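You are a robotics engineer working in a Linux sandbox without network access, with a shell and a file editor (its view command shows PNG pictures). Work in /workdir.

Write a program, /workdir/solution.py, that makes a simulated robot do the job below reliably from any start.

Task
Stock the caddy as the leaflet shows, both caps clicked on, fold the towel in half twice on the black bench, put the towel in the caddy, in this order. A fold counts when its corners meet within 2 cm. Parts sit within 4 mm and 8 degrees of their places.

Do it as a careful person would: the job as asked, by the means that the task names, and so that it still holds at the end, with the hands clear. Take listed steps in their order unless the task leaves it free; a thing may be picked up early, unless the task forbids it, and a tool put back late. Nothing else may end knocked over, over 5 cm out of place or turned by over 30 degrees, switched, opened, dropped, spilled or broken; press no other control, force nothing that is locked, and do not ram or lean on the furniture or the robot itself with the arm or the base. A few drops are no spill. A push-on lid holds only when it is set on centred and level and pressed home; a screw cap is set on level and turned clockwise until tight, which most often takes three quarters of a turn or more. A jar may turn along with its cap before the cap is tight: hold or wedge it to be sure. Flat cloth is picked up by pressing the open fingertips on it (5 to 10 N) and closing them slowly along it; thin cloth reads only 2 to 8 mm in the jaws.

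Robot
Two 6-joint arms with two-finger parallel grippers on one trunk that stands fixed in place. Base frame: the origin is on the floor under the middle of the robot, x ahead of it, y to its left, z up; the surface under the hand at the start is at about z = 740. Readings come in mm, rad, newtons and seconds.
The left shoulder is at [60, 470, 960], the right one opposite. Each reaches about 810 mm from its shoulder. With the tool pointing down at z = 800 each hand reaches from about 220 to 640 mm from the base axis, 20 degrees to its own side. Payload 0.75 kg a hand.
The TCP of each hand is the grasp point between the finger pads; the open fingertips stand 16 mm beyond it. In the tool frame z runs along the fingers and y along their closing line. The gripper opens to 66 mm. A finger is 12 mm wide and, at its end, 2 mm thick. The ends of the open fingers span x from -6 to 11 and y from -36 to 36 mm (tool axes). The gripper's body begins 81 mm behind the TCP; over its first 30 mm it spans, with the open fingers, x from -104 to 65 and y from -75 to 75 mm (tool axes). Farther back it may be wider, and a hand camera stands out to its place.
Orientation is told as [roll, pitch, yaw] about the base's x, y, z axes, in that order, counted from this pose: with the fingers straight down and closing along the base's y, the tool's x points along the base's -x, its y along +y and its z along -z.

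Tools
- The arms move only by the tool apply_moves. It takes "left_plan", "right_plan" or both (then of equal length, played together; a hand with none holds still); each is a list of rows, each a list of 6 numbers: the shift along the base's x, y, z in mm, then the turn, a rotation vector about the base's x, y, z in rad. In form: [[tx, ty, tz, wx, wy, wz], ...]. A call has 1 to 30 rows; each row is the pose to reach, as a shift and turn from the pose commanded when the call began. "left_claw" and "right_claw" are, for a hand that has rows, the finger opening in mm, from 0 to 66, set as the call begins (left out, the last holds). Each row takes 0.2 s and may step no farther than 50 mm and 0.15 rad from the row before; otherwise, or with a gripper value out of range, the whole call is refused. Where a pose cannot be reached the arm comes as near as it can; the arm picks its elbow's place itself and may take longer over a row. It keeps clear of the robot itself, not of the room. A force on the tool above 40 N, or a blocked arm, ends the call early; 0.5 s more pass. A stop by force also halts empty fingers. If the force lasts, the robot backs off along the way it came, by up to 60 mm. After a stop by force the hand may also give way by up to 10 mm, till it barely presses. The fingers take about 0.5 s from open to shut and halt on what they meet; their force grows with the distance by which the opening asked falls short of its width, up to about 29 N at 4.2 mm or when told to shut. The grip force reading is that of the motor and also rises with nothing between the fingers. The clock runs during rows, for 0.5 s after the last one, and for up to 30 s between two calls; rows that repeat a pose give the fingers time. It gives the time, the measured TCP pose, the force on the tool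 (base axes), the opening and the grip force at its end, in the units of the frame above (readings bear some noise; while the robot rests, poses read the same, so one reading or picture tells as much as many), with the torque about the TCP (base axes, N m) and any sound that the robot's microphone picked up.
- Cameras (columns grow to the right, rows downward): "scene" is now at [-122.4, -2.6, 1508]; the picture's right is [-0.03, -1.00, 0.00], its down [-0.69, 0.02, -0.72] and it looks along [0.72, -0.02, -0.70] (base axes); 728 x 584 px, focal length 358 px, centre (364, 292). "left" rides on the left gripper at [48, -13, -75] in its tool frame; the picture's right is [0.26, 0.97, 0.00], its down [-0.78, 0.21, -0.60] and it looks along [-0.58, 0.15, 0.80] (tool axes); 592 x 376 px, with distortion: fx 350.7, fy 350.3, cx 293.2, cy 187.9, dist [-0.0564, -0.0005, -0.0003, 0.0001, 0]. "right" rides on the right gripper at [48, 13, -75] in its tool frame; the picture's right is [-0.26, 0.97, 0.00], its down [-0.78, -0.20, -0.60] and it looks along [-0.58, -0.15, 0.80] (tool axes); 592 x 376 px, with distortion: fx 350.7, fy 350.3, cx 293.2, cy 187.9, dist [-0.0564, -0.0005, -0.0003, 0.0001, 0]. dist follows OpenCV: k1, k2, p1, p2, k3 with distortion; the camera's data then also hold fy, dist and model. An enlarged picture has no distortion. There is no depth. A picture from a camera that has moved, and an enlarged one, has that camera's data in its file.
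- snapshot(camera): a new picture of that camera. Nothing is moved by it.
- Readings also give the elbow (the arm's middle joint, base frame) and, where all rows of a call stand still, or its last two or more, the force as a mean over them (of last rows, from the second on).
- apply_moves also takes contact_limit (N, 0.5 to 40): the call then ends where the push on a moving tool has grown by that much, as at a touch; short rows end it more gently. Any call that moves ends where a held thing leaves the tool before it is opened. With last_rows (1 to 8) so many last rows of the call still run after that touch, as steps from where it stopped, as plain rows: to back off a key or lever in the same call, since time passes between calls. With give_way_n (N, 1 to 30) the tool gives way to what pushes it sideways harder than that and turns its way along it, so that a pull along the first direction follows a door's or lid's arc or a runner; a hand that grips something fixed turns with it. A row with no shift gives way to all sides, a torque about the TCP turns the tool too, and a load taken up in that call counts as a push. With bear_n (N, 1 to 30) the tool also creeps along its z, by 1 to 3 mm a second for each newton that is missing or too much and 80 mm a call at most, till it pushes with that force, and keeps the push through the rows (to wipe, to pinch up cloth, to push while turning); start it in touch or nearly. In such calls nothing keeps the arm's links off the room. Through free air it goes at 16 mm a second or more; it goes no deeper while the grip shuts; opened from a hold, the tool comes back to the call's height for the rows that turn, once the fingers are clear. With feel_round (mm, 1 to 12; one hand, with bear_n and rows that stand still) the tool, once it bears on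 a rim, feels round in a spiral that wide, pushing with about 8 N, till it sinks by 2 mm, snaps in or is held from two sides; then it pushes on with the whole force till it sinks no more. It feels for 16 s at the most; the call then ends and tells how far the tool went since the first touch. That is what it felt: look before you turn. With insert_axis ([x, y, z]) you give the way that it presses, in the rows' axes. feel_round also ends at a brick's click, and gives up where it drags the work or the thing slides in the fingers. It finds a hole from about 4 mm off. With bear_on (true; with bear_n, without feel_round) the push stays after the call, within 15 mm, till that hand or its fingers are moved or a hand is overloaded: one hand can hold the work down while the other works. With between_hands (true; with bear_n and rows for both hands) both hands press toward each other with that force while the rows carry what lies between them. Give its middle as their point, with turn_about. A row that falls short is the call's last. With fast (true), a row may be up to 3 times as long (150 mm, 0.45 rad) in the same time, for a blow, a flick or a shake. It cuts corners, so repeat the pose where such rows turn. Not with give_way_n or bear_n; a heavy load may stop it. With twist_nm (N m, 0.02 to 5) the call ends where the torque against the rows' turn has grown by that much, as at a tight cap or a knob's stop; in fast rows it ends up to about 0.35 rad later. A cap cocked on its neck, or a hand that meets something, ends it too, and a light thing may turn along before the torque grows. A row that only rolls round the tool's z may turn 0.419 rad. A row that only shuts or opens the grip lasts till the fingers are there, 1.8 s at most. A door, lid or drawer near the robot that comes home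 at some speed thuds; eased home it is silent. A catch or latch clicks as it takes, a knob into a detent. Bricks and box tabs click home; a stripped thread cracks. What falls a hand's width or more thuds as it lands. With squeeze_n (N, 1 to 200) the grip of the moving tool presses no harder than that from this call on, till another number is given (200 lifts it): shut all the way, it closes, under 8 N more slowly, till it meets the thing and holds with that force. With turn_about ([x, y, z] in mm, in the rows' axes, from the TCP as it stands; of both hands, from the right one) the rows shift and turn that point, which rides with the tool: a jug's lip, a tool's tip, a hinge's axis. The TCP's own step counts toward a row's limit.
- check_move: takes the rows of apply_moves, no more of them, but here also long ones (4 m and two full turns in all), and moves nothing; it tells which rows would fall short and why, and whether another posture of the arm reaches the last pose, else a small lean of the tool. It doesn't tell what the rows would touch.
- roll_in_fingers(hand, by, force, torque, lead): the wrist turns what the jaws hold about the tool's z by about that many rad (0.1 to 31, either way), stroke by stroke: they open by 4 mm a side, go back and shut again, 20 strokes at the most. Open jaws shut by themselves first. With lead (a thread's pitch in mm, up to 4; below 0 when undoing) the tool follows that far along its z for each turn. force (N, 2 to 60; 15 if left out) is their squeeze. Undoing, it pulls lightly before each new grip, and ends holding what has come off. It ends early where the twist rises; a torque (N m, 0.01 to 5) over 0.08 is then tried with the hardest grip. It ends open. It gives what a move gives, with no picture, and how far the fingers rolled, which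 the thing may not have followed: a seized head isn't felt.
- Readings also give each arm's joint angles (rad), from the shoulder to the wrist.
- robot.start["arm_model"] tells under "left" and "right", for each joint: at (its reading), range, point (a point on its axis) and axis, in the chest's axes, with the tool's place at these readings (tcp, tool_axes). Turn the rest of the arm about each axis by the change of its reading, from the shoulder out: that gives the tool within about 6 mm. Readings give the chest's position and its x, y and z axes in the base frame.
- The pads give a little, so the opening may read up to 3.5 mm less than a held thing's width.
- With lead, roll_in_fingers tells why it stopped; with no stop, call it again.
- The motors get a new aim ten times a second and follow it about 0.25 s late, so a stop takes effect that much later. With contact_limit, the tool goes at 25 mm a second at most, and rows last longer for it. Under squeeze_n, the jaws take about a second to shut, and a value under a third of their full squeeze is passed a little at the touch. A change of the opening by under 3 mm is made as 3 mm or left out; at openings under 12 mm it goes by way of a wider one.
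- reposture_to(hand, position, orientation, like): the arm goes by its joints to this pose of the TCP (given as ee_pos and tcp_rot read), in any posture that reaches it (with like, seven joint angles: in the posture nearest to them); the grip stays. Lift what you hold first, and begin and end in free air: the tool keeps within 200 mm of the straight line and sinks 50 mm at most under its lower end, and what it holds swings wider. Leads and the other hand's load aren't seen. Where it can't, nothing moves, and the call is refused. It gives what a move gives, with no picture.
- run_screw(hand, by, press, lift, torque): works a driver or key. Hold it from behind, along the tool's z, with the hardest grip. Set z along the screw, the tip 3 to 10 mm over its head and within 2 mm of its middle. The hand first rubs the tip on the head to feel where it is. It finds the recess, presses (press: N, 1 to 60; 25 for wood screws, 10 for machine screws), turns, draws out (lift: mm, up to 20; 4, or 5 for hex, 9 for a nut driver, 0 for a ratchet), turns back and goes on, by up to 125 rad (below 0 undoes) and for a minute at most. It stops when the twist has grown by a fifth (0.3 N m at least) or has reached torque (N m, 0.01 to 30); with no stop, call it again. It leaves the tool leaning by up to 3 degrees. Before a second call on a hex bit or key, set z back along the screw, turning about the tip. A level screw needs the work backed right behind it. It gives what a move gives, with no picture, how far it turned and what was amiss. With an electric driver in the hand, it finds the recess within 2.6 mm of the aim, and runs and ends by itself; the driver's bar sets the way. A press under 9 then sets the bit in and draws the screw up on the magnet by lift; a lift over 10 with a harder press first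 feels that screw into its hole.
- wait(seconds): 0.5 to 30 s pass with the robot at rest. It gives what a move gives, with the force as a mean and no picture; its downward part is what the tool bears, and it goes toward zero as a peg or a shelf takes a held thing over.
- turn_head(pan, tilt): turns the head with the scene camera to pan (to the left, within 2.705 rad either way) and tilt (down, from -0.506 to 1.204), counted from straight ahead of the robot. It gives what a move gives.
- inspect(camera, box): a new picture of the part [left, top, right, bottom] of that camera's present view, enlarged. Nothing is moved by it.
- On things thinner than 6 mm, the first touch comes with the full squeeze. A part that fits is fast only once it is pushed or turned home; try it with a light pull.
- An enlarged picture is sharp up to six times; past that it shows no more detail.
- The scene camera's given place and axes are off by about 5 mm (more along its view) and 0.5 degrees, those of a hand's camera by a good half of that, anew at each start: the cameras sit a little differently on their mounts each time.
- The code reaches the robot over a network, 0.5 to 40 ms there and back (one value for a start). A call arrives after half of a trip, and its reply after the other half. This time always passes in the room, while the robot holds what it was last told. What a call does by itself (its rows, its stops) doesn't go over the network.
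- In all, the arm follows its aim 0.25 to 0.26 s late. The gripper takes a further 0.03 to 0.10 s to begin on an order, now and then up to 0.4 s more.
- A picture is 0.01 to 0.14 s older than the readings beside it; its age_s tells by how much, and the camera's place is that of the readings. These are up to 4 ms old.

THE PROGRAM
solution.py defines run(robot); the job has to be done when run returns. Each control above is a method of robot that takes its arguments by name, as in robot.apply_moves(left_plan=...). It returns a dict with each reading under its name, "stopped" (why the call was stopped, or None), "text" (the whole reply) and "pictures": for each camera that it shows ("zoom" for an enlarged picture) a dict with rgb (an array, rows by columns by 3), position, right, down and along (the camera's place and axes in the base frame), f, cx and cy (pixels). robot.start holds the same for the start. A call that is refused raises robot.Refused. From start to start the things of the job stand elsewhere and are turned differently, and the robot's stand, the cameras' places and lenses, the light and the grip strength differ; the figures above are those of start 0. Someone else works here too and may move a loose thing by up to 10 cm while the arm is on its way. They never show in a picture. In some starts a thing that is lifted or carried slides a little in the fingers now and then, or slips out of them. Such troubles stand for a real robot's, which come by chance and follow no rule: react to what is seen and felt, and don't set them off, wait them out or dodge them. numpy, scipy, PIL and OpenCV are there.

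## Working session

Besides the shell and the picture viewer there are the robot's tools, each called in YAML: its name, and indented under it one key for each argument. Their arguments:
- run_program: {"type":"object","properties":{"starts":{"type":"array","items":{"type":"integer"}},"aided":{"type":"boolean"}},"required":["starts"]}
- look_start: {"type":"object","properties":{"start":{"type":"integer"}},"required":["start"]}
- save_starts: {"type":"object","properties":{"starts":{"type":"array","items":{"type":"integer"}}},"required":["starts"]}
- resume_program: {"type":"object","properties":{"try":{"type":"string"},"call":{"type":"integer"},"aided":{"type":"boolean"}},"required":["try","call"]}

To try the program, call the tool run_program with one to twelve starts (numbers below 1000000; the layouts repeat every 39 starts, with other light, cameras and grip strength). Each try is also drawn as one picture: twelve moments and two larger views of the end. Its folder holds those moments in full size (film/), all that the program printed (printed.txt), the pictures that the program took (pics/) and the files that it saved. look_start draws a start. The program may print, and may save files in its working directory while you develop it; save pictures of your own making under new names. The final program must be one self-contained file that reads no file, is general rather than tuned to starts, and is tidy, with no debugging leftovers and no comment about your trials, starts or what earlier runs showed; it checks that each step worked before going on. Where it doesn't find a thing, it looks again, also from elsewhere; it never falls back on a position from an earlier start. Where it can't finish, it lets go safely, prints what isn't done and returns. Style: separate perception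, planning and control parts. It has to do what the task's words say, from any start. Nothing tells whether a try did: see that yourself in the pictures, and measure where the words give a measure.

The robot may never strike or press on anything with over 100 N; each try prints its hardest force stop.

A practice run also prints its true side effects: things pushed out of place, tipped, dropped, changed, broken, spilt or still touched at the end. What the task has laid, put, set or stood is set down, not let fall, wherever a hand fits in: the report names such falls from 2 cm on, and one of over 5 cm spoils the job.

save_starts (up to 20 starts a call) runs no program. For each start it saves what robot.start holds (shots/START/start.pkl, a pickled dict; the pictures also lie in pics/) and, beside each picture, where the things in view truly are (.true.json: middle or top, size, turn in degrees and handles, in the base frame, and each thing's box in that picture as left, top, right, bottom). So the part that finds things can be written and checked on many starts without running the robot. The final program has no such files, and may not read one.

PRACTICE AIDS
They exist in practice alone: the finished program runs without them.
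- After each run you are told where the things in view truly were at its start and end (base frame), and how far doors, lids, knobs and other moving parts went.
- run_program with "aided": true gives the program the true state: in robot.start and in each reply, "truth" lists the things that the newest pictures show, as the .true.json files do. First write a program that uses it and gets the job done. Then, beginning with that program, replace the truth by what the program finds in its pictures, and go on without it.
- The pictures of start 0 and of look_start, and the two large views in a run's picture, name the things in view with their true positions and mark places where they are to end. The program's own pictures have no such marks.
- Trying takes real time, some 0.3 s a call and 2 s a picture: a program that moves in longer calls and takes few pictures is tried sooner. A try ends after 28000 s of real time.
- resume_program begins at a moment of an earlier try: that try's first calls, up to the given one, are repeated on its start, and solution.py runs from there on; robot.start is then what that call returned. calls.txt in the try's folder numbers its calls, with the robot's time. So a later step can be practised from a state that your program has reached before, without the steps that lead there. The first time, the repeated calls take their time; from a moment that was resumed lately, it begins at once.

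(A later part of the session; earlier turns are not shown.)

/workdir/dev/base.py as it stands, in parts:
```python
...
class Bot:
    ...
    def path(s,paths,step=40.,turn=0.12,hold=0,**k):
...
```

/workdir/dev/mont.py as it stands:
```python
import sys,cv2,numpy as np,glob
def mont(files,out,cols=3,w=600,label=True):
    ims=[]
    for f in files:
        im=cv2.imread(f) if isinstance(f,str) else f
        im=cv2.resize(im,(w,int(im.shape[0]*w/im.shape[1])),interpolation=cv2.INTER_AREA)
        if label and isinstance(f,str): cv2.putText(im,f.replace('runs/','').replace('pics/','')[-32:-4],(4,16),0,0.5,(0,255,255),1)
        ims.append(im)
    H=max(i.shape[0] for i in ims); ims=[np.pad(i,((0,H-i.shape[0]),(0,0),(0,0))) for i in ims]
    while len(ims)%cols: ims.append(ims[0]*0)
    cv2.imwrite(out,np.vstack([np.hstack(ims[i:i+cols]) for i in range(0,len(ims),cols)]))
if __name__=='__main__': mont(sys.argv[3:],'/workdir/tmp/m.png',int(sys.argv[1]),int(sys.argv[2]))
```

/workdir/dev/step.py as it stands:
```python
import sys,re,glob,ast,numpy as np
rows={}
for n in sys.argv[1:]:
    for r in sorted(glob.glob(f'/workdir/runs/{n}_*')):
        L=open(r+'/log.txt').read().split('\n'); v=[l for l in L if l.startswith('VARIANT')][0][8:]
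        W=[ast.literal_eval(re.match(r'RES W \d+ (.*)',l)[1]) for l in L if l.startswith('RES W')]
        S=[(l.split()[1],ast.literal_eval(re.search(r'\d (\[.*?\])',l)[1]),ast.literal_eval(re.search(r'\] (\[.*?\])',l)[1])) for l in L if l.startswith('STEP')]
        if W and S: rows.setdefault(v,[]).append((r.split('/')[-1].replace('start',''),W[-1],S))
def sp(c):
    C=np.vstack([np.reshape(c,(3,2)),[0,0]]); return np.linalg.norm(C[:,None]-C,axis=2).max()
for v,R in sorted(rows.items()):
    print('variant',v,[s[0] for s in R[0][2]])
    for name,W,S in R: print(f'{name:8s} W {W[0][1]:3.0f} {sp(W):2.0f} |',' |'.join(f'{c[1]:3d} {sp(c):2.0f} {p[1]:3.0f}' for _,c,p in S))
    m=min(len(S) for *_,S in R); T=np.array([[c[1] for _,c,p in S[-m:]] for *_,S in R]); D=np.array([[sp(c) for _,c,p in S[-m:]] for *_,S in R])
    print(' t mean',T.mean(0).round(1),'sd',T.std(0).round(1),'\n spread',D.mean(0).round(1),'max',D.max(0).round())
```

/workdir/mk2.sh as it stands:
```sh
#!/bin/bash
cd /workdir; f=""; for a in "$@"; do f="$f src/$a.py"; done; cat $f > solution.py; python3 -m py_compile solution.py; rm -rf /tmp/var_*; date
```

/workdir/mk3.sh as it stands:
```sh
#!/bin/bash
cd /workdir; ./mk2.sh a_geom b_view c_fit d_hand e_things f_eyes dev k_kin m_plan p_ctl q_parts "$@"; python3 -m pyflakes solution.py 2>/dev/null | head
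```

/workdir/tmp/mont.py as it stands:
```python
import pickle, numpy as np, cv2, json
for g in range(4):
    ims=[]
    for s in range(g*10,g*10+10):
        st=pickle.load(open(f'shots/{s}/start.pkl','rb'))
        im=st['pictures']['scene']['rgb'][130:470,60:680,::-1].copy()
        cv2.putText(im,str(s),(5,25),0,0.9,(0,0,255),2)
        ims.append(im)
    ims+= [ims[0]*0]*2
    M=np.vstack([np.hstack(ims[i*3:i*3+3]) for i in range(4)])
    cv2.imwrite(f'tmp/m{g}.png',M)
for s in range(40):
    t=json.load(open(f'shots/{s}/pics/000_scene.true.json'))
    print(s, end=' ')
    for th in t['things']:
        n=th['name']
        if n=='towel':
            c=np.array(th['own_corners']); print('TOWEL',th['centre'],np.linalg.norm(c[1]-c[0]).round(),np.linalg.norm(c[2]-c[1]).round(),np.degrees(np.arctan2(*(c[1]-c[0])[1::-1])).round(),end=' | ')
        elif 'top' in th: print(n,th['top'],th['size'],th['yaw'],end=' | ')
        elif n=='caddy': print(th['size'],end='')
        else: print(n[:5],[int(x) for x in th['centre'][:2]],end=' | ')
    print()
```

run_program:
  starts: [1,15,23,27,37,9,3,18,36,29,26,62]
  aided: true

```text
start 1: the program ran to its end; ended at 217 s after 146 calls; force stops 0; side effects: none; picture: runs/081_start1/film.png
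truly, at the start (base frame, mm): round brush middle [244.0, 275.0, 768.0], turned 168.0 degrees; red tape roll middle [540.0, 407.0, 749.0], turned -113.0 degrees; blue tape roll middle [335.0, 242.0, 749.0], turned -109.0 degrees; waste bag roll middle [310.0, 405.0, 770.0], turned 28.0 degrees; peg cap middle [614.0, 235.0, 748.0], turned -56.0 degrees; peg cap middle [620.0, 350.0, 748.0], turned 21.0 degrees; towel middle [419.0, -24.0, 743.0], its own corners [[274.0, 190.0, 743.0], [261.0, -212.0, 743.0], [557.0, -231.0, 743.0], [571.0, 170.0, 743.0]], 100% lying open; black bench top [514.0, -30.0, 740.0], turned 0.0 degrees; caddy top [360.0, -375.0, 744.0], turned -90.0 degrees; caddy middle [398.0, -375.0, 790.0], turned -90.0 degrees
truly, at the end (base frame, mm): round brush middle [244.0, 275.0, 768.0], turned 168.0 degrees; red tape roll middle [407.0, 515.0, 749.0], turned -111.0 degrees; blue tape roll middle [464.0, 516.0, 749.0], turned -115.0 degrees; waste bag roll middle [342.0, 514.0, 770.0], turned 28.0 degrees; peg cap middle [614.0, 235.0, 748.0], turned -56.0 degrees; peg cap middle [620.0, 350.0, 748.0], turned 21.0 degrees; towel middle [350.0, -397.0, 759.0], its own corners [[279.0, -316.0, 766.0], [270.0, -319.0, 747.0], [272.0, -304.0, 750.0], [271.0, -309.0, 760.0]], 25% lying open; black bench top [514.0, -30.0, 740.0], turned 0.0 degrees; caddy top [360.0, -375.0, 744.0], turned -90.0 degrees; caddy middle [397.0, -375.0, 790.0], turned -90.0 degrees; leaflet middle [713.0, -358.0, 873.0], turned -93.0 degrees

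start 15: the program ran to its end; ended at 219 s after 141 calls; force stops 0; side effects: none; picture: runs/081_start15/film.png
truly, at the start (base frame, mm): round brush middle [697.0, 350.0, 768.0], turned -23.0 degrees; red tape roll middle [594.0, 323.0, 749.0], turned 7.0 degrees; blue tape roll middle [426.0, 238.0, 749.0], turned -90.0 degrees; waste bag roll middle [565.0, 233.0, 770.0], turned -97.0 degrees; peg cap middle [333.0, 224.0, 748.0], turned 162.0 degrees; peg cap middle [680.0, 186.0, 748.0], turned -170.0 degrees; towel middle [467.0, -38.0, 743.0], its own corners [[307.0, 166.0, 743.0], [321.0, -236.0, 743.0], [618.0, -236.0, 743.0], [604.0, 166.0, 743.0]], 100% lying open; black bench top [614.0, -30.0, 740.0], turned 0.0 degrees; caddy top [460.0, -375.0, 744.0], turned -90.0 degrees; caddy middle [498.0, -375.0, 790.0], turned -90.0 degrees
truly, at the end (base frame, mm): round brush middle [697.0, 350.0, 768.0], turned -23.0 degrees; red tape roll middle [594.0, 323.0, 749.0], turned 7.0 degrees; blue tape roll middle [405.0, 515.0, 749.0], turned -90.0 degrees; waste bag roll middle [349.0, 512.0, 770.0], turned -94.0 degrees; peg cap middle [464.0, 514.0, 748.0], turned 161.0 degrees; peg cap middle [680.0, 186.0, 748.0], turned -170.0 degrees; towel middle [443.0, -402.0, 761.0], its own corners [[357.0, -327.0, 765.0], [364.0, -327.0, 747.0], [365.0, -322.0, 752.0], [357.0, -318.0, 759.0]], 24% lying open; black bench top [614.0, -30.0, 740.0], turned 0.0 degrees; caddy top [460.0, -375.0, 744.0], turned -90.0 degrees; caddy middle [497.0, -375.0, 790.0], turned -90.0 degrees

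start 23: the program ran to its end; ended at 261 s after 162 calls; force stops 0; side effects: none; picture: runs/081_start23/film.png
truly, at the start (base frame, mm): round brush middle [291.0, 258.0, 768.0], turned -108.0 degrees; red tape roll middle [744.0, 230.0, 749.0], turned -55.0 degrees; blue tape roll middle [450.0, 245.0, 749.0], turned 56.0 degrees; waste bag roll middle [440.0, 438.0, 770.0], turned -33.0 degrees; peg cap middle [629.0, 247.0, 748.0], turned -99.0 degrees; peg cap middle [562.0, 209.0, 748.0], turned -4.0 degrees; towel middle [432.0, -39.0, 743.0], its own corners [[295.0, 180.0, 743.0], [267.0, -221.0, 743.0], [563.0, -251.0, 743.0], [590.0, 150.0, 743.0]], 100% lying open; black bench top [564.0, -30.0, 740.0], turned 0.0 degrees; caddy top [410.0, -375.0, 744.0], turned -90.0 degrees; caddy middle [448.0, -375.0, 790.0], turned -90.0 degrees
truly, at the end (base frame, mm): round brush middle [348.0, 518.0, 768.0], turned -107.0 degrees; red tape roll middle [744.0, 230.0, 749.0], turned -55.0 degrees; blue tape roll middle [463.0, 176.0, 749.0], turned 60.0 degrees; waste bag roll middle [440.0, 438.0, 770.0], turned -33.0 degrees; peg cap middle [629.0, 247.0, 748.0], turned -99.0 degrees; peg cap middle [468.0, 516.0, 748.0], turned -8.0 degrees; towel middle [399.0, -386.0, 757.0], its own corners [[336.0, -309.0, 773.0], [320.0, -302.0, 747.0], [319.0, -290.0, 749.0], [320.0, -300.0, 758.0]], 27% lying open; black bench top [564.0, -30.0, 740.0], turned 0.0 degrees; caddy top [410.0, -375.0, 744.0], turned -90.0 degrees; caddy middle [448.0, -375.0, 790.0], turned -90.0 degrees
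Setback: the towel measures 408 by 186 mm

start 27: the program ran to its end; ended at 225 s after 151 calls; force stops 1, the hardest at 43 N; side effects: none; picture: runs/081_start27/film.png
truly, at the start (base frame, mm): round brush middle [417.0, 453.0, 768.0], turned -120.0 degrees; red tape roll middle [681.0, 152.0, 749.0], turned -125.0 degrees; blue tape roll middle [342.0, 334.0, 749.0], turned 35.0 degrees; waste bag roll middle [481.0, 223.0, 770.0], turned -109.0 degrees; peg cap middle [618.0, 357.0, 748.0], turned 127.0 degrees; peg cap middle [593.0, 235.0, 748.0], turned -39.0 degrees; towel middle [470.0, -26.0, 743.0], its own corners [[329.0, 191.0, 743.0], [309.0, -211.0, 743.0], [605.0, -236.0, 743.0], [625.0, 166.0, 743.0]], 100% lying open; black bench top [614.0, -30.0, 740.0], turned 0.0 degrees; caddy top [460.0, -375.0, 744.0], turned -90.0 degrees
truly, at the end (base frame, mm): round brush middle [417.0, 441.0, 768.0], turned -119.0 degrees; red tape roll middle [681.0, 152.0, 749.0], turned -125.0 degrees; blue tape roll middle [461.0, 512.0, 749.0], turned 39.0 degrees; waste bag roll middle [344.0, 515.0, 770.0], turned -110.0 degrees; peg cap middle [618.0, 357.0, 748.0], turned 127.0 degrees; peg cap middle [593.0, 235.0, 748.0], turned -39.0 degrees; towel middle [444.0, -385.0, 758.0], its own corners [[374.0, -298.0, 767.0], [371.0, -301.0, 747.0], [370.0, -292.0, 752.0], [369.0, -290.0, 759.0]], 25% lying open; black bench top [614.0, -30.0, 740.0], turned 0.0 degrees; caddy top [460.0, -375.0, 744.0], turned -90.0 degrees; caddy middle [497.0, -375.0, 790.0], turned -90.0 degrees

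start 37: the program ran to its end; ended at 229 s after 152 calls; force stops 0; side effects: none; picture: runs/081_start37/film.png
truly, at the start (base frame, mm): round brush middle [358.0, 423.0, 768.0], turned 113.0 degrees; red tape roll middle [572.0, 416.0, 749.0], turned 31.0 degrees; blue tape roll middle [478.0, 237.0, 749.0], turned -101.0 degrees; waste bag roll middle [501.0, 487.0, 770.0], turned -97.0 degrees; peg cap middle [356.0, 302.0, 748.0], turned 112.0 degrees; peg cap middle [563.0, 286.0, 748.0], turned -41.0 degrees; towel middle [516.0, -44.0, 743.0], its own corners [[365.0, 166.0, 743.0], [363.0, -236.0, 743.0], [660.0, -247.0, 743.0], [662.0, 154.0, 743.0]], 100% lying open; black bench top [614.0, -30.0, 740.0], turned 0.0 degrees; caddy top [460.0, -375.0, 744.0], turned -90.0 degrees; caddy middle [498.0, -375.0, 790.0], turned -90.0 degrees
truly, at the end (base frame, mm): round brush middle [330.0, 446.0, 768.0], turned 113.0 degrees; red tape roll middle [572.0, 416.0, 749.0], turned 31.0 degrees; blue tape roll middle [406.0, 514.0, 749.0], turned -101.0 degrees; waste bag roll middle [494.0, 488.0, 770.0], turned -94.0 degrees; peg cap middle [461.0, 515.0, 748.0], turned 111.0 degrees; peg cap middle [531.0, 514.0, 748.0], turned -39.0 degrees; towel middle [449.0, -394.0, 759.0], its own corners [[375.0, -312.0, 765.0], [376.0, -307.0, 747.0], [373.0, -305.0, 753.0], [368.0, -306.0, 759.0]], 25% lying open; black bench top [614.0, -30.0, 740.0], turned 0.0 degrees; caddy top [460.0, -375.0, 744.0], turned -90.0 degrees; caddy middle [497.0, -375.0, 790.0], turned -90.0 degrees

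start 9: the program ran to its end; ended at 215 s after 146 calls; force stops 0; side effects: none; picture: runs/081_start9/film.png
truly, at the start (base frame, mm): round brush middle [609.0, 299.0, 768.0], turned 67.0 degrees; red tape roll middle [354.0, 438.0, 749.0], turned -143.0 degrees; blue tape roll middle [387.0, 243.0, 749.0], turned 163.0 degrees; waste bag roll middle [280.0, 439.0, 770.0], turned -11.0 degrees; peg cap middle [248.0, 339.0, 748.0], turned 49.0 degrees; peg cap middle [434.0, 389.0, 748.0], turned -149.0 degrees; towel middle [452.0, -9.0, 743.0], its own corners [[294.0, 196.0, 743.0], [305.0, -206.0, 743.0], [602.0, -208.0, 743.0], [591.0, 194.0, 743.0]], 100% lying open; black bench top [514.0, -30.0, 740.0], turned 0.0 degrees; caddy top [360.0, -375.0, 744.0], turned -90.0 degrees; caddy middle [398.0, -375.0, 790.0], turned -90.0 degrees
truly, at the end (base frame, mm): round brush middle [609.0, 299.0, 768.0], turned 67.0 degrees; red tape roll middle [354.0, 438.0, 749.0], turned -143.0 degrees; blue tape roll middle [345.0, 516.0, 749.0], turned 163.0 degrees; waste bag roll middle [280.0, 439.0, 770.0], turned -11.0 degrees; peg cap middle [248.0, 339.0, 748.0], turned 49.0 degrees; peg cap middle [406.0, 515.0, 748.0], turned -149.0 degrees; towel middle [335.0, -395.0, 759.0], its own corners [[266.0, -312.0, 767.0], [264.0, -305.0, 747.0], [262.0, -301.0, 753.0], [260.0, -302.0, 760.0]], 25% lying open; black bench top [514.0, -30.0, 740.0], turned 0.0 degrees; caddy top [360.0, -375.0, 744.0], turned -90.0 degrees; caddy middle [397.0, -375.0, 790.0], turned -90.0 degrees

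start 3: the program ran to its end; ended at 213 s after 144 calls; force stops 0; side effects: none; picture: runs/081_start3/film.png
truly, at the start (base frame, mm): round brush middle [304.0, 242.0, 768.0], turned -52.0 degrees; red tape roll middle [310.0, 378.0, 749.0], turned -46.0 degrees; blue tape roll middle [644.0, 268.0, 749.0], turned -20.0 degrees; waste bag roll middle [240.0, 462.0, 770.0], turned 151.0 degrees; peg cap middle [223.0, 308.0, 748.0], turned -29.0 degrees; peg cap middle [552.0, 327.0, 748.0], turned 95.0 degrees; towel middle [369.0, -27.0, 743.0], its own corners [[236.0, 195.0, 743.0], [201.0, -206.0, 743.0], [496.0, -241.0, 743.0], [531.0, 159.0, 743.0]], 100% lying open; black bench top [514.0, -30.0, 740.0], turned 0.0 degrees; caddy top [360.0, -375.0, 744.0], turned -90.0 degrees; caddy middle [398.0, -375.0, 790.0], turned -90.0 degrees
truly, at the end (base frame, mm): round brush middle [344.0, 513.0, 768.0], turned -50.0 degrees; red tape roll middle [403.0, 516.0, 749.0], turned -46.0 degrees; blue tape roll middle [644.0, 268.0, 749.0], turned -20.0 degrees; waste bag roll middle [240.0, 462.0, 770.0], turned 151.0 degrees; peg cap middle [223.0, 308.0, 748.0], turned -29.0 degrees; peg cap middle [468.0, 515.0, 748.0], turned 96.0 degrees; towel middle [355.0, -388.0, 758.0], its own corners [[269.0, -323.0, 764.0], [280.0, -305.0, 747.0], [275.0, -302.0, 753.0], [266.0, -307.0, 759.0]], 26% lying open; black bench top [514.0, -30.0, 740.0], turned 0.0 degrees; caddy top [360.0, -375.0, 744.0], turned -90.0 degrees; caddy middle [397.0, -375.0, 790.0], turned -90.0 degrees; leaflet middle [740.0, -407.0, 873.0], turned -91.0 degrees

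start 18: the program ran to its end; ended at 225 s after 151 calls; force stops 0; side effects: none; picture: runs/081_start18/film.png
truly, at the start (base frame, mm): round brush middle [349.0, 470.0, 768.0], turned -139.0 degrees; red tape roll middle [593.0, 269.0, 749.0], turned 174.0 degrees; blue tape roll middle [245.0, 227.0, 749.0], turned 11.0 degrees; waste bag roll middle [318.0, 216.0, 770.0], turned 42.0 degrees; peg cap middle [566.0, 190.0, 748.0], turned -123.0 degrees; peg cap middle [321.0, 313.0, 748.0], turned -5.0 degrees; towel middle [389.0, -21.0, 743.0], its own corners [[237.0, 188.0, 743.0], [238.0, -215.0, 743.0], [535.0, -224.0, 743.0], [534.0, 179.0, 743.0]], 100% lying open; black bench top [514.0, -30.0, 740.0], turned 0.0 degrees; caddy top [360.0, -375.0, 744.0], turned -90.0 degrees; caddy middle [398.0, -375.0, 790.0], turned -90.0 degrees; leaflet middle [721.0, -337.0, 873.0], turned -91.0 degrees
truly, at the end (base frame, mm): round brush middle [349.0, 456.0, 768.0], turned -142.0 degrees; red tape roll middle [593.0, 269.0, 749.0], turned 174.0 degrees; blue tape roll middle [245.0, 227.0, 749.0], turned 11.0 degrees; waste bag roll middle [272.0, 544.0, 770.0], turned 39.0 degrees; peg cap middle [436.0, 511.0, 748.0], turned 123.0 degrees; peg cap middle [465.0, 517.0, 757.0], turned -10.0 degrees; towel middle [333.0, -391.0, 758.0], its own corners [[267.0, -306.0, 766.0], [258.0, -302.0, 747.0], [257.0, -294.0, 752.0], [261.0, -298.0, 759.0]], 26% lying open; black bench top [514.0, -30.0, 740.0], turned 0.0 degrees; caddy top [360.0, -375.0, 744.0], turned -90.0 degrees; caddy middle [398.0, -375.0, 790.0], turned -90.0 degrees; leaflet middle [721.0, -337.0, 873.0], turned -91.0 degrees

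start 36: the program ran to its end; ended at 230 s after 151 calls; force stops 0; side effects: none; picture: runs/081_start36/film.png
truly, at the start (base frame, mm): round brush middle [288.0, 407.0, 768.0], turned -9.0 degrees; red tape roll middle [334.0, 327.0, 749.0], turned -116.0 degrees; blue tape roll middle [329.0, 232.0, 749.0], turned -76.0 degrees; waste bag roll middle [440.0, 351.0, 770.0], turned 137.0 degrees; peg cap middle [672.0, 186.0, 748.0], turned 80.0 degrees; peg cap middle [258.0, 285.0, 748.0], turned -100.0 degrees; towel middle [375.0, -35.0, 743.0], its own corners [[216.0, 169.0, 743.0], [229.0, -233.0, 743.0], [526.0, -233.0, 743.0], [513.0, 169.0, 743.0]], 100% lying open; black bench top [514.0, -30.0, 740.0], turned 0.0 degrees; caddy top [360.0, -375.0, 744.0], turned -90.0 degrees; caddy middle [398.0, -375.0, 790.0], turned -90.0 degrees
truly, at the end (base frame, mm): round brush middle [404.0, 516.0, 768.0], turned -11.0 degrees; red tape roll middle [464.0, 514.0, 749.0], turned -116.0 degrees; blue tape roll middle [525.0, 513.0, 749.0], turned -69.0 degrees; waste bag roll middle [346.0, 517.0, 770.0], turned 138.0 degrees; peg cap middle [672.0, 186.0, 748.0], turned 80.0 degrees; peg cap middle [258.0, 285.0, 748.0], turned -100.0 degrees; towel middle [352.0, -402.0, 761.0], its own corners [[276.0, -321.0, 766.0], [274.0, -328.0, 747.0], [272.0, -316.0, 752.0], [269.0, -315.0, 759.0]], 25% lying open; black bench top [514.0, -30.0, 740.0], turned 0.0 degrees; caddy top [360.0, -375.0, 744.0], turned -90.0 degrees; caddy middle [397.0, -375.0, 790.0], turned -90.0 degrees; leaflet middle [715.0, -346.0, 873.0], turned -90.0 degrees

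start 29: the program ran to its end; ended at 222 s after 146 calls; force stops 0; side effects: none; picture: runs/081_start29/film.png
truly, at the start (base frame, mm): round brush middle [705.0, 365.0, 768.0], turned -7.0 degrees; red tape roll middle [392.0, 317.0, 749.0], turned -15.0 degrees; blue tape roll middle [491.0, 342.0, 749.0], turned 130.0 degrees; waste bag roll middle [706.0, 205.0, 770.0], turned 45.0 degrees; peg cap middle [445.0, 459.0, 748.0], turned -48.0 degrees; peg cap middle [409.0, 246.0, 748.0], turned 16.0 degrees; towel middle [528.0, -31.0, 743.0], its own corners [[379.0, 180.0, 743.0], [374.0, -222.0, 743.0], [670.0, -236.0, 743.0], [676.0, 166.0, 743.0]], 100% lying open; black bench top [664.0, -30.0, 740.0], turned 0.0 degrees; caddy top [510.0, -375.0, 744.0], turned -90.0 degrees
truly, at the end (base frame, mm): round brush middle [705.0, 365.0, 768.0], turned -7.0 degrees; red tape roll middle [346.0, 515.0, 749.0], turned -15.0 degrees; blue tape roll middle [407.0, 516.0, 749.0], turned 130.0 degrees; waste bag roll middle [706.0, 205.0, 770.0], turned 45.0 degrees; peg cap middle [445.0, 459.0, 748.0], turned -48.0 degrees; peg cap middle [463.0, 516.0, 748.0], turned 16.0 degrees; towel middle [513.0, -395.0, 759.0], its own corners [[437.0, -313.0, 765.0], [434.0, -316.0, 747.0], [433.0, -305.0, 752.0], [437.0, -308.0, 759.0]], 24% lying open; black bench top [664.0, -30.0, 740.0], turned 0.0 degrees; caddy top [510.0, -375.0, 744.0], turned -90.0 degrees; caddy middle [547.0, -375.0, 790.0], turned -90.0 degrees

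start 26: the program ran to its end; ended at 266 s after 164 calls; force stops 0; side effects: none; picture: runs/081_start26/film.png
truly, at the start (base frame, mm): round brush middle [318.0, 218.0, 768.0], turned 52.0 degrees; red tape roll middle [491.0, 274.0, 749.0], turned -162.0 degrees; blue tape roll middle [490.0, 405.0, 749.0], turned -164.0 degrees; waste bag roll middle [422.0, 269.0, 770.0], turned -80.0 degrees; peg cap middle [316.0, 344.0, 748.0], turned 76.0 degrees; peg cap middle [550.0, 197.0, 748.0], turned -121.0 degrees; towel middle [427.0, -93.0, 743.0], its own corners [[274.0, 115.0, 743.0], [276.0, -287.0, 743.0], [573.0, -295.0, 743.0], [571.0, 107.0, 743.0]], 100% lying open; black bench top [564.0, -80.0, 740.0], turned 0.0 degrees; caddy top [410.0, -425.0, 744.0], turned -90.0 degrees
truly, at the end (base frame, mm): round brush middle [736.0, 480.0, 761.0], turned 73.0 degrees; red tape roll middle [465.0, 515.0, 749.0], turned -162.0 degrees; blue tape roll middle [521.0, 515.0, 749.0], turned -163.0 degrees; waste bag roll middle [343.0, 515.0, 770.0], turned -81.0 degrees; peg cap middle [583.0, 516.0, 748.0], turned 78.0 degrees; peg cap middle [644.0, 518.0, 748.0], turned -120.0 degrees; towel middle [424.0, -438.0, 758.0], its own corners [[337.0, -359.0, 763.0], [350.0, -371.0, 747.0], [341.0, -354.0, 747.0], [330.0, -359.0, 757.0]], 26% lying open; black bench top [564.0, -80.0, 740.0], turned 0.0 degrees; caddy top [410.0, -425.0, 744.0], turned -90.0 degrees; caddy middle [447.0, -425.0, 790.0], turned -90.0 degrees

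start 62: the program ran to its end; ended at 272 s after 169 calls; force stops 0; side effects: none; picture: runs/081_start62/film.png
truly, at the start (base frame, mm): round brush middle [291.0, 258.0, 768.0], turned -108.0 degrees; red tape roll middle [744.0, 230.0, 749.0], turned -55.0 degrees; blue tape roll middle [450.0, 245.0, 749.0], turned 56.0 degrees; waste bag roll middle [440.0, 438.0, 770.0], turned -33.0 degrees; peg cap middle [629.0, 247.0, 748.0], turned -99.0 degrees; peg cap middle [562.0, 209.0, 748.0], turned -4.0 degrees; towel middle [432.0, -39.0, 743.0], its own corners [[295.0, 180.0, 743.0], [267.0, -221.0, 743.0], [563.0, -251.0, 743.0], [590.0, 150.0, 743.0]], 100% lying open; black bench top [564.0, -30.0, 740.0], turned 0.0 degrees; caddy top [410.0, -375.0, 744.0], turned -90.0 degrees; caddy middle [448.0, -375.0, 790.0], turned -90.0 degrees; leaflet middle [750.0, -371.0, 873.0], turned -83.0 degrees
truly, at the end (base frame, mm): round brush middle [521.0, 511.0, 768.0], turned -102.0 degrees; red tape roll middle [744.0, 230.0, 749.0], turned -55.0 degrees; blue tape roll middle [445.0, 196.0, 749.0], turned 58.0 degrees; waste bag roll middle [440.0, 438.0, 770.0], turned -33.0 degrees; peg cap middle [629.0, 247.0, 748.0], turned -99.0 degrees; peg cap middle [464.0, 514.0, 748.0], turned -6.0 degrees; towel middle [386.0, -381.0, 758.0], its own corners [[305.0, -307.0, 765.0], [308.0, -298.0, 747.0], [304.0, -290.0, 752.0], [301.0, -297.0, 759.0]], 27% lying open; black bench top [564.0, -30.0, 740.0], turned 0.0 degrees; caddy top [410.0, -375.0, 744.0], turned -90.0 degrees; caddy middle [448.0, -375.0, 790.0], turned -90.0 degrees
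```

```bash
cd /workdir && python3 dev/step.py 081
```

```text
variant 0 ['A', '(10,118,48)', '(70,30,30)', '(0,110,48)', '(70,30,30)', '(-10,125,48)', '(70,30,30)', '(-10,125,60)', '(66,40,44)', '(70,30,30)', 'free']
081_1    W   4 15 |   8 19 554 |-11 17  60 | -4 15  60 |-10 15  60 | -3 15  60 |-12 16  60 | -3 15  60 |-13 17  60 | -5 15  59 | -3 15  59 | -3 15  59
081_15   W  -2 14 |   5 21 549 | -7 19  44 | -1 14  43 | -5 15  43 | -1 14  43 | -7 15  43 |  0 12  43 |-10 16  43 | -2 13  43 |  0 12  43 |  0 11  43
081_18   W   5 15 |   5 15 554 | -9 16  89 |  9 18  82 | -4  9  82 |  7 17  82 | -7 11  82 |  5 16  82 | -9 13  82 |  0 13  81 |  5 16  81 |  4 16  81
081_23   W  19 32 |  20 33 538 |  1 23  88 |  9 27  83 |  4 24  83 |  9 27  83 |  1 23  83 |  8 27  83 | -2 21  83 |  4 24  82 |  8 26  82 |  7 25  82
081_26   W  -6 23 |  -3 21 620 |-12 24  67 |-10 24  67 |-12 24  67 |-11 24  67 |-14 25  66 |-10 23  66 |-16 24  64 |-12 23  64 |-13 23  64 |-12 23  64
081_27   W   1 14 |   0 14 562 |-17 18  88 | -5 11  82 | -8 12  82 | -4 10  82 | -9 12  82 | -4 10  82 |-12 14  82 | -4 11  82 | -2 11  82 | -3 11  82
081_29   W   2 13 |   7 17 567 | -5 12  59 | -2 10  58 | -7 12  59 | -4 10  58 |-10 13  59 | -3 10  59 |-12 13  59 | -3 10  59 | -3 11  59 | -3 11  59
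081_3    W   4 17 |   7 19 568 |  3 16  70 | 16 19  68 |  9 15  68 | 18 21  68 |  6 15  68 | 19 22  68 |  5 15  68 | 13 17  68 | 18 22  68 | 18 22  68
081_36   W  -1 14 |   1 15 533 |-11 17  43 | -5 14  43 | -9 15  43 | -5 13  43 |-12 17  43 | -5 13  43 |-16 18  43 | -9 14  42 | -7 13  42 | -7 14  42
081_37   W   6 19 |   8 20 560 | -1 12  65 |  7  9  64 |  1  9  64 |  6  8  64 | -1  9  64 |  6  9  64 | -3 11  64 |  2  9  63 |  5 10  63 |  5  9  64
081_62   W   0 14 |   3 17 511 | -4 12  70 | 14 22  67 |  3 11  67 | 13 20  67 | -1  9  67 | 12 19  67 | -3  9  67 |  7 15  67 |  9 16  67 |  9 17  67
081_9    W   5 14 |   5 15 552 | -6 11  85 |  8 13  79 |  0  7  79 |  7 12  79 | -3  9  79 |  7 12  79 | -6 10  79 |  2 10  78 |  7 13  78 |  7 12  79
 t mean [ 5.5 -6.6  3.  -3.2  2.7 -5.8  2.7 -8.1 -0.6  2.   1.8] sd [5.5 5.6 8.1 6.2 8.2 5.9 7.9 6.1 6.6 8.  7.8] 
 spread [18.9 16.5 16.5 14.1 15.9 14.6 15.7 15.1 14.5 15.7 15.6] max [33. 24. 27. 24. 27. 25. 27. 24. 24. 26. 25.]
```

```bash
cd /workdir && cat > dev/stepm.py <<'E'
import re,sys,cv2,glob
sys.path.insert(0,'dev')
from mont import mont
fs=[]
for s in sys.argv[3:]:
    r=f'runs/{sys.argv[1]}_start{s}'
    n=[int(l.split()[2]) for l in open(r+'/log.txt') if l.startswith('STEP')]
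    e=[int(l.split()[1]) for l in open(r+'/log.txt') if l.startswith('PIC3')]
    for i in sys.argv[2].split(','): fs+=[f'{r}/p/{(e[-1] if i=="e" else n[int(i)]):03d}_zoom.png']
mont(fs,'tmp/m.png',4,450)
E
python3 dev/stepm.py 081 3,e 15 36 3 18 62 29
```

```text
(no output)
```

View /workdir/tmp/m.png

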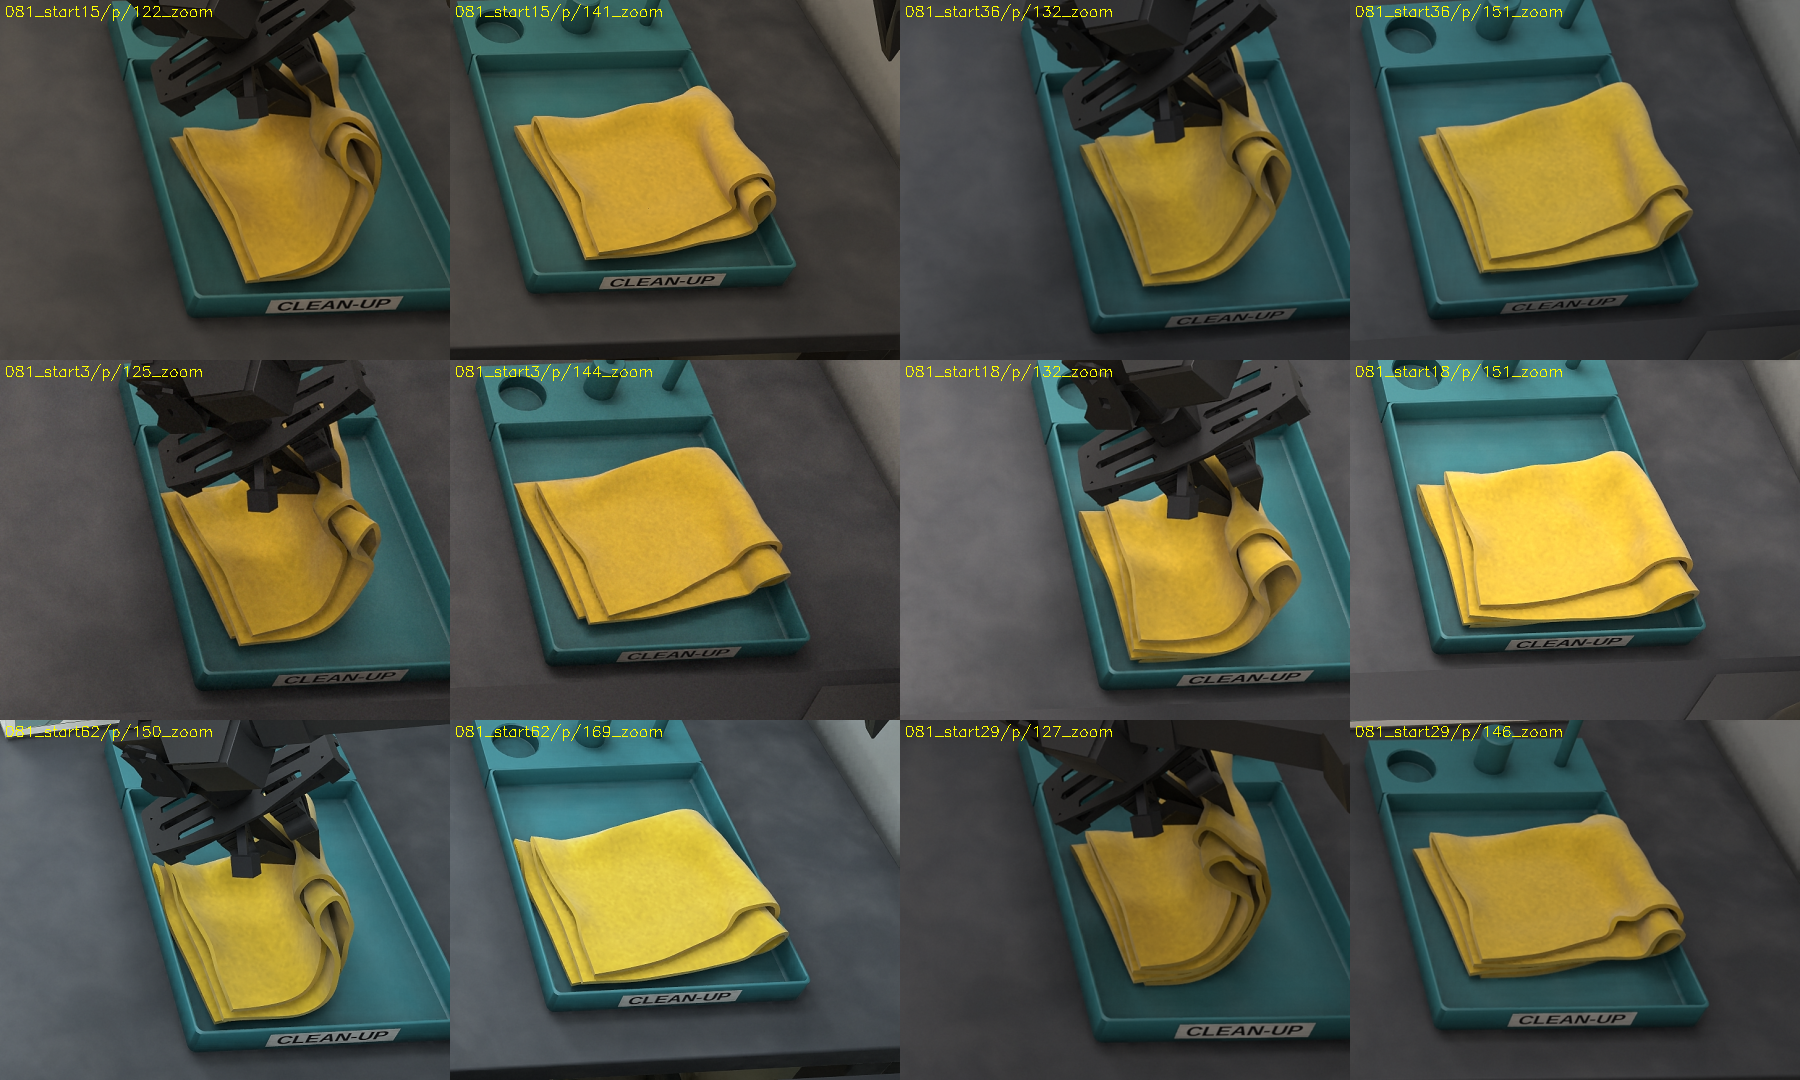

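```bash
cd /workdir && cat > src/x_v.py <<'E'
LAY=[(58,55,45),(70,30,30)]; LIFT=[(0,110,48)]
B=dict(first=(-170,118,28))
S0=[[(-80,118,48),(10,118,48)],LAY,LIFT,[(42,70,48),(60,36,44)],LIFT,[(36,70,48),(50,36,44)],LIFT,[(28,70,48),(40,36,44)],LIFT]
VARS=[dict(B,steps=S0+[[(36,70,48),(50,34,44)]]),dict(B,steps=S0+[[(36,70,48),(50,30,30)]])]
E
./mk3.sh r_cloth x_v s_job x_k x_m
```

```text
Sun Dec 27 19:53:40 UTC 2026
```

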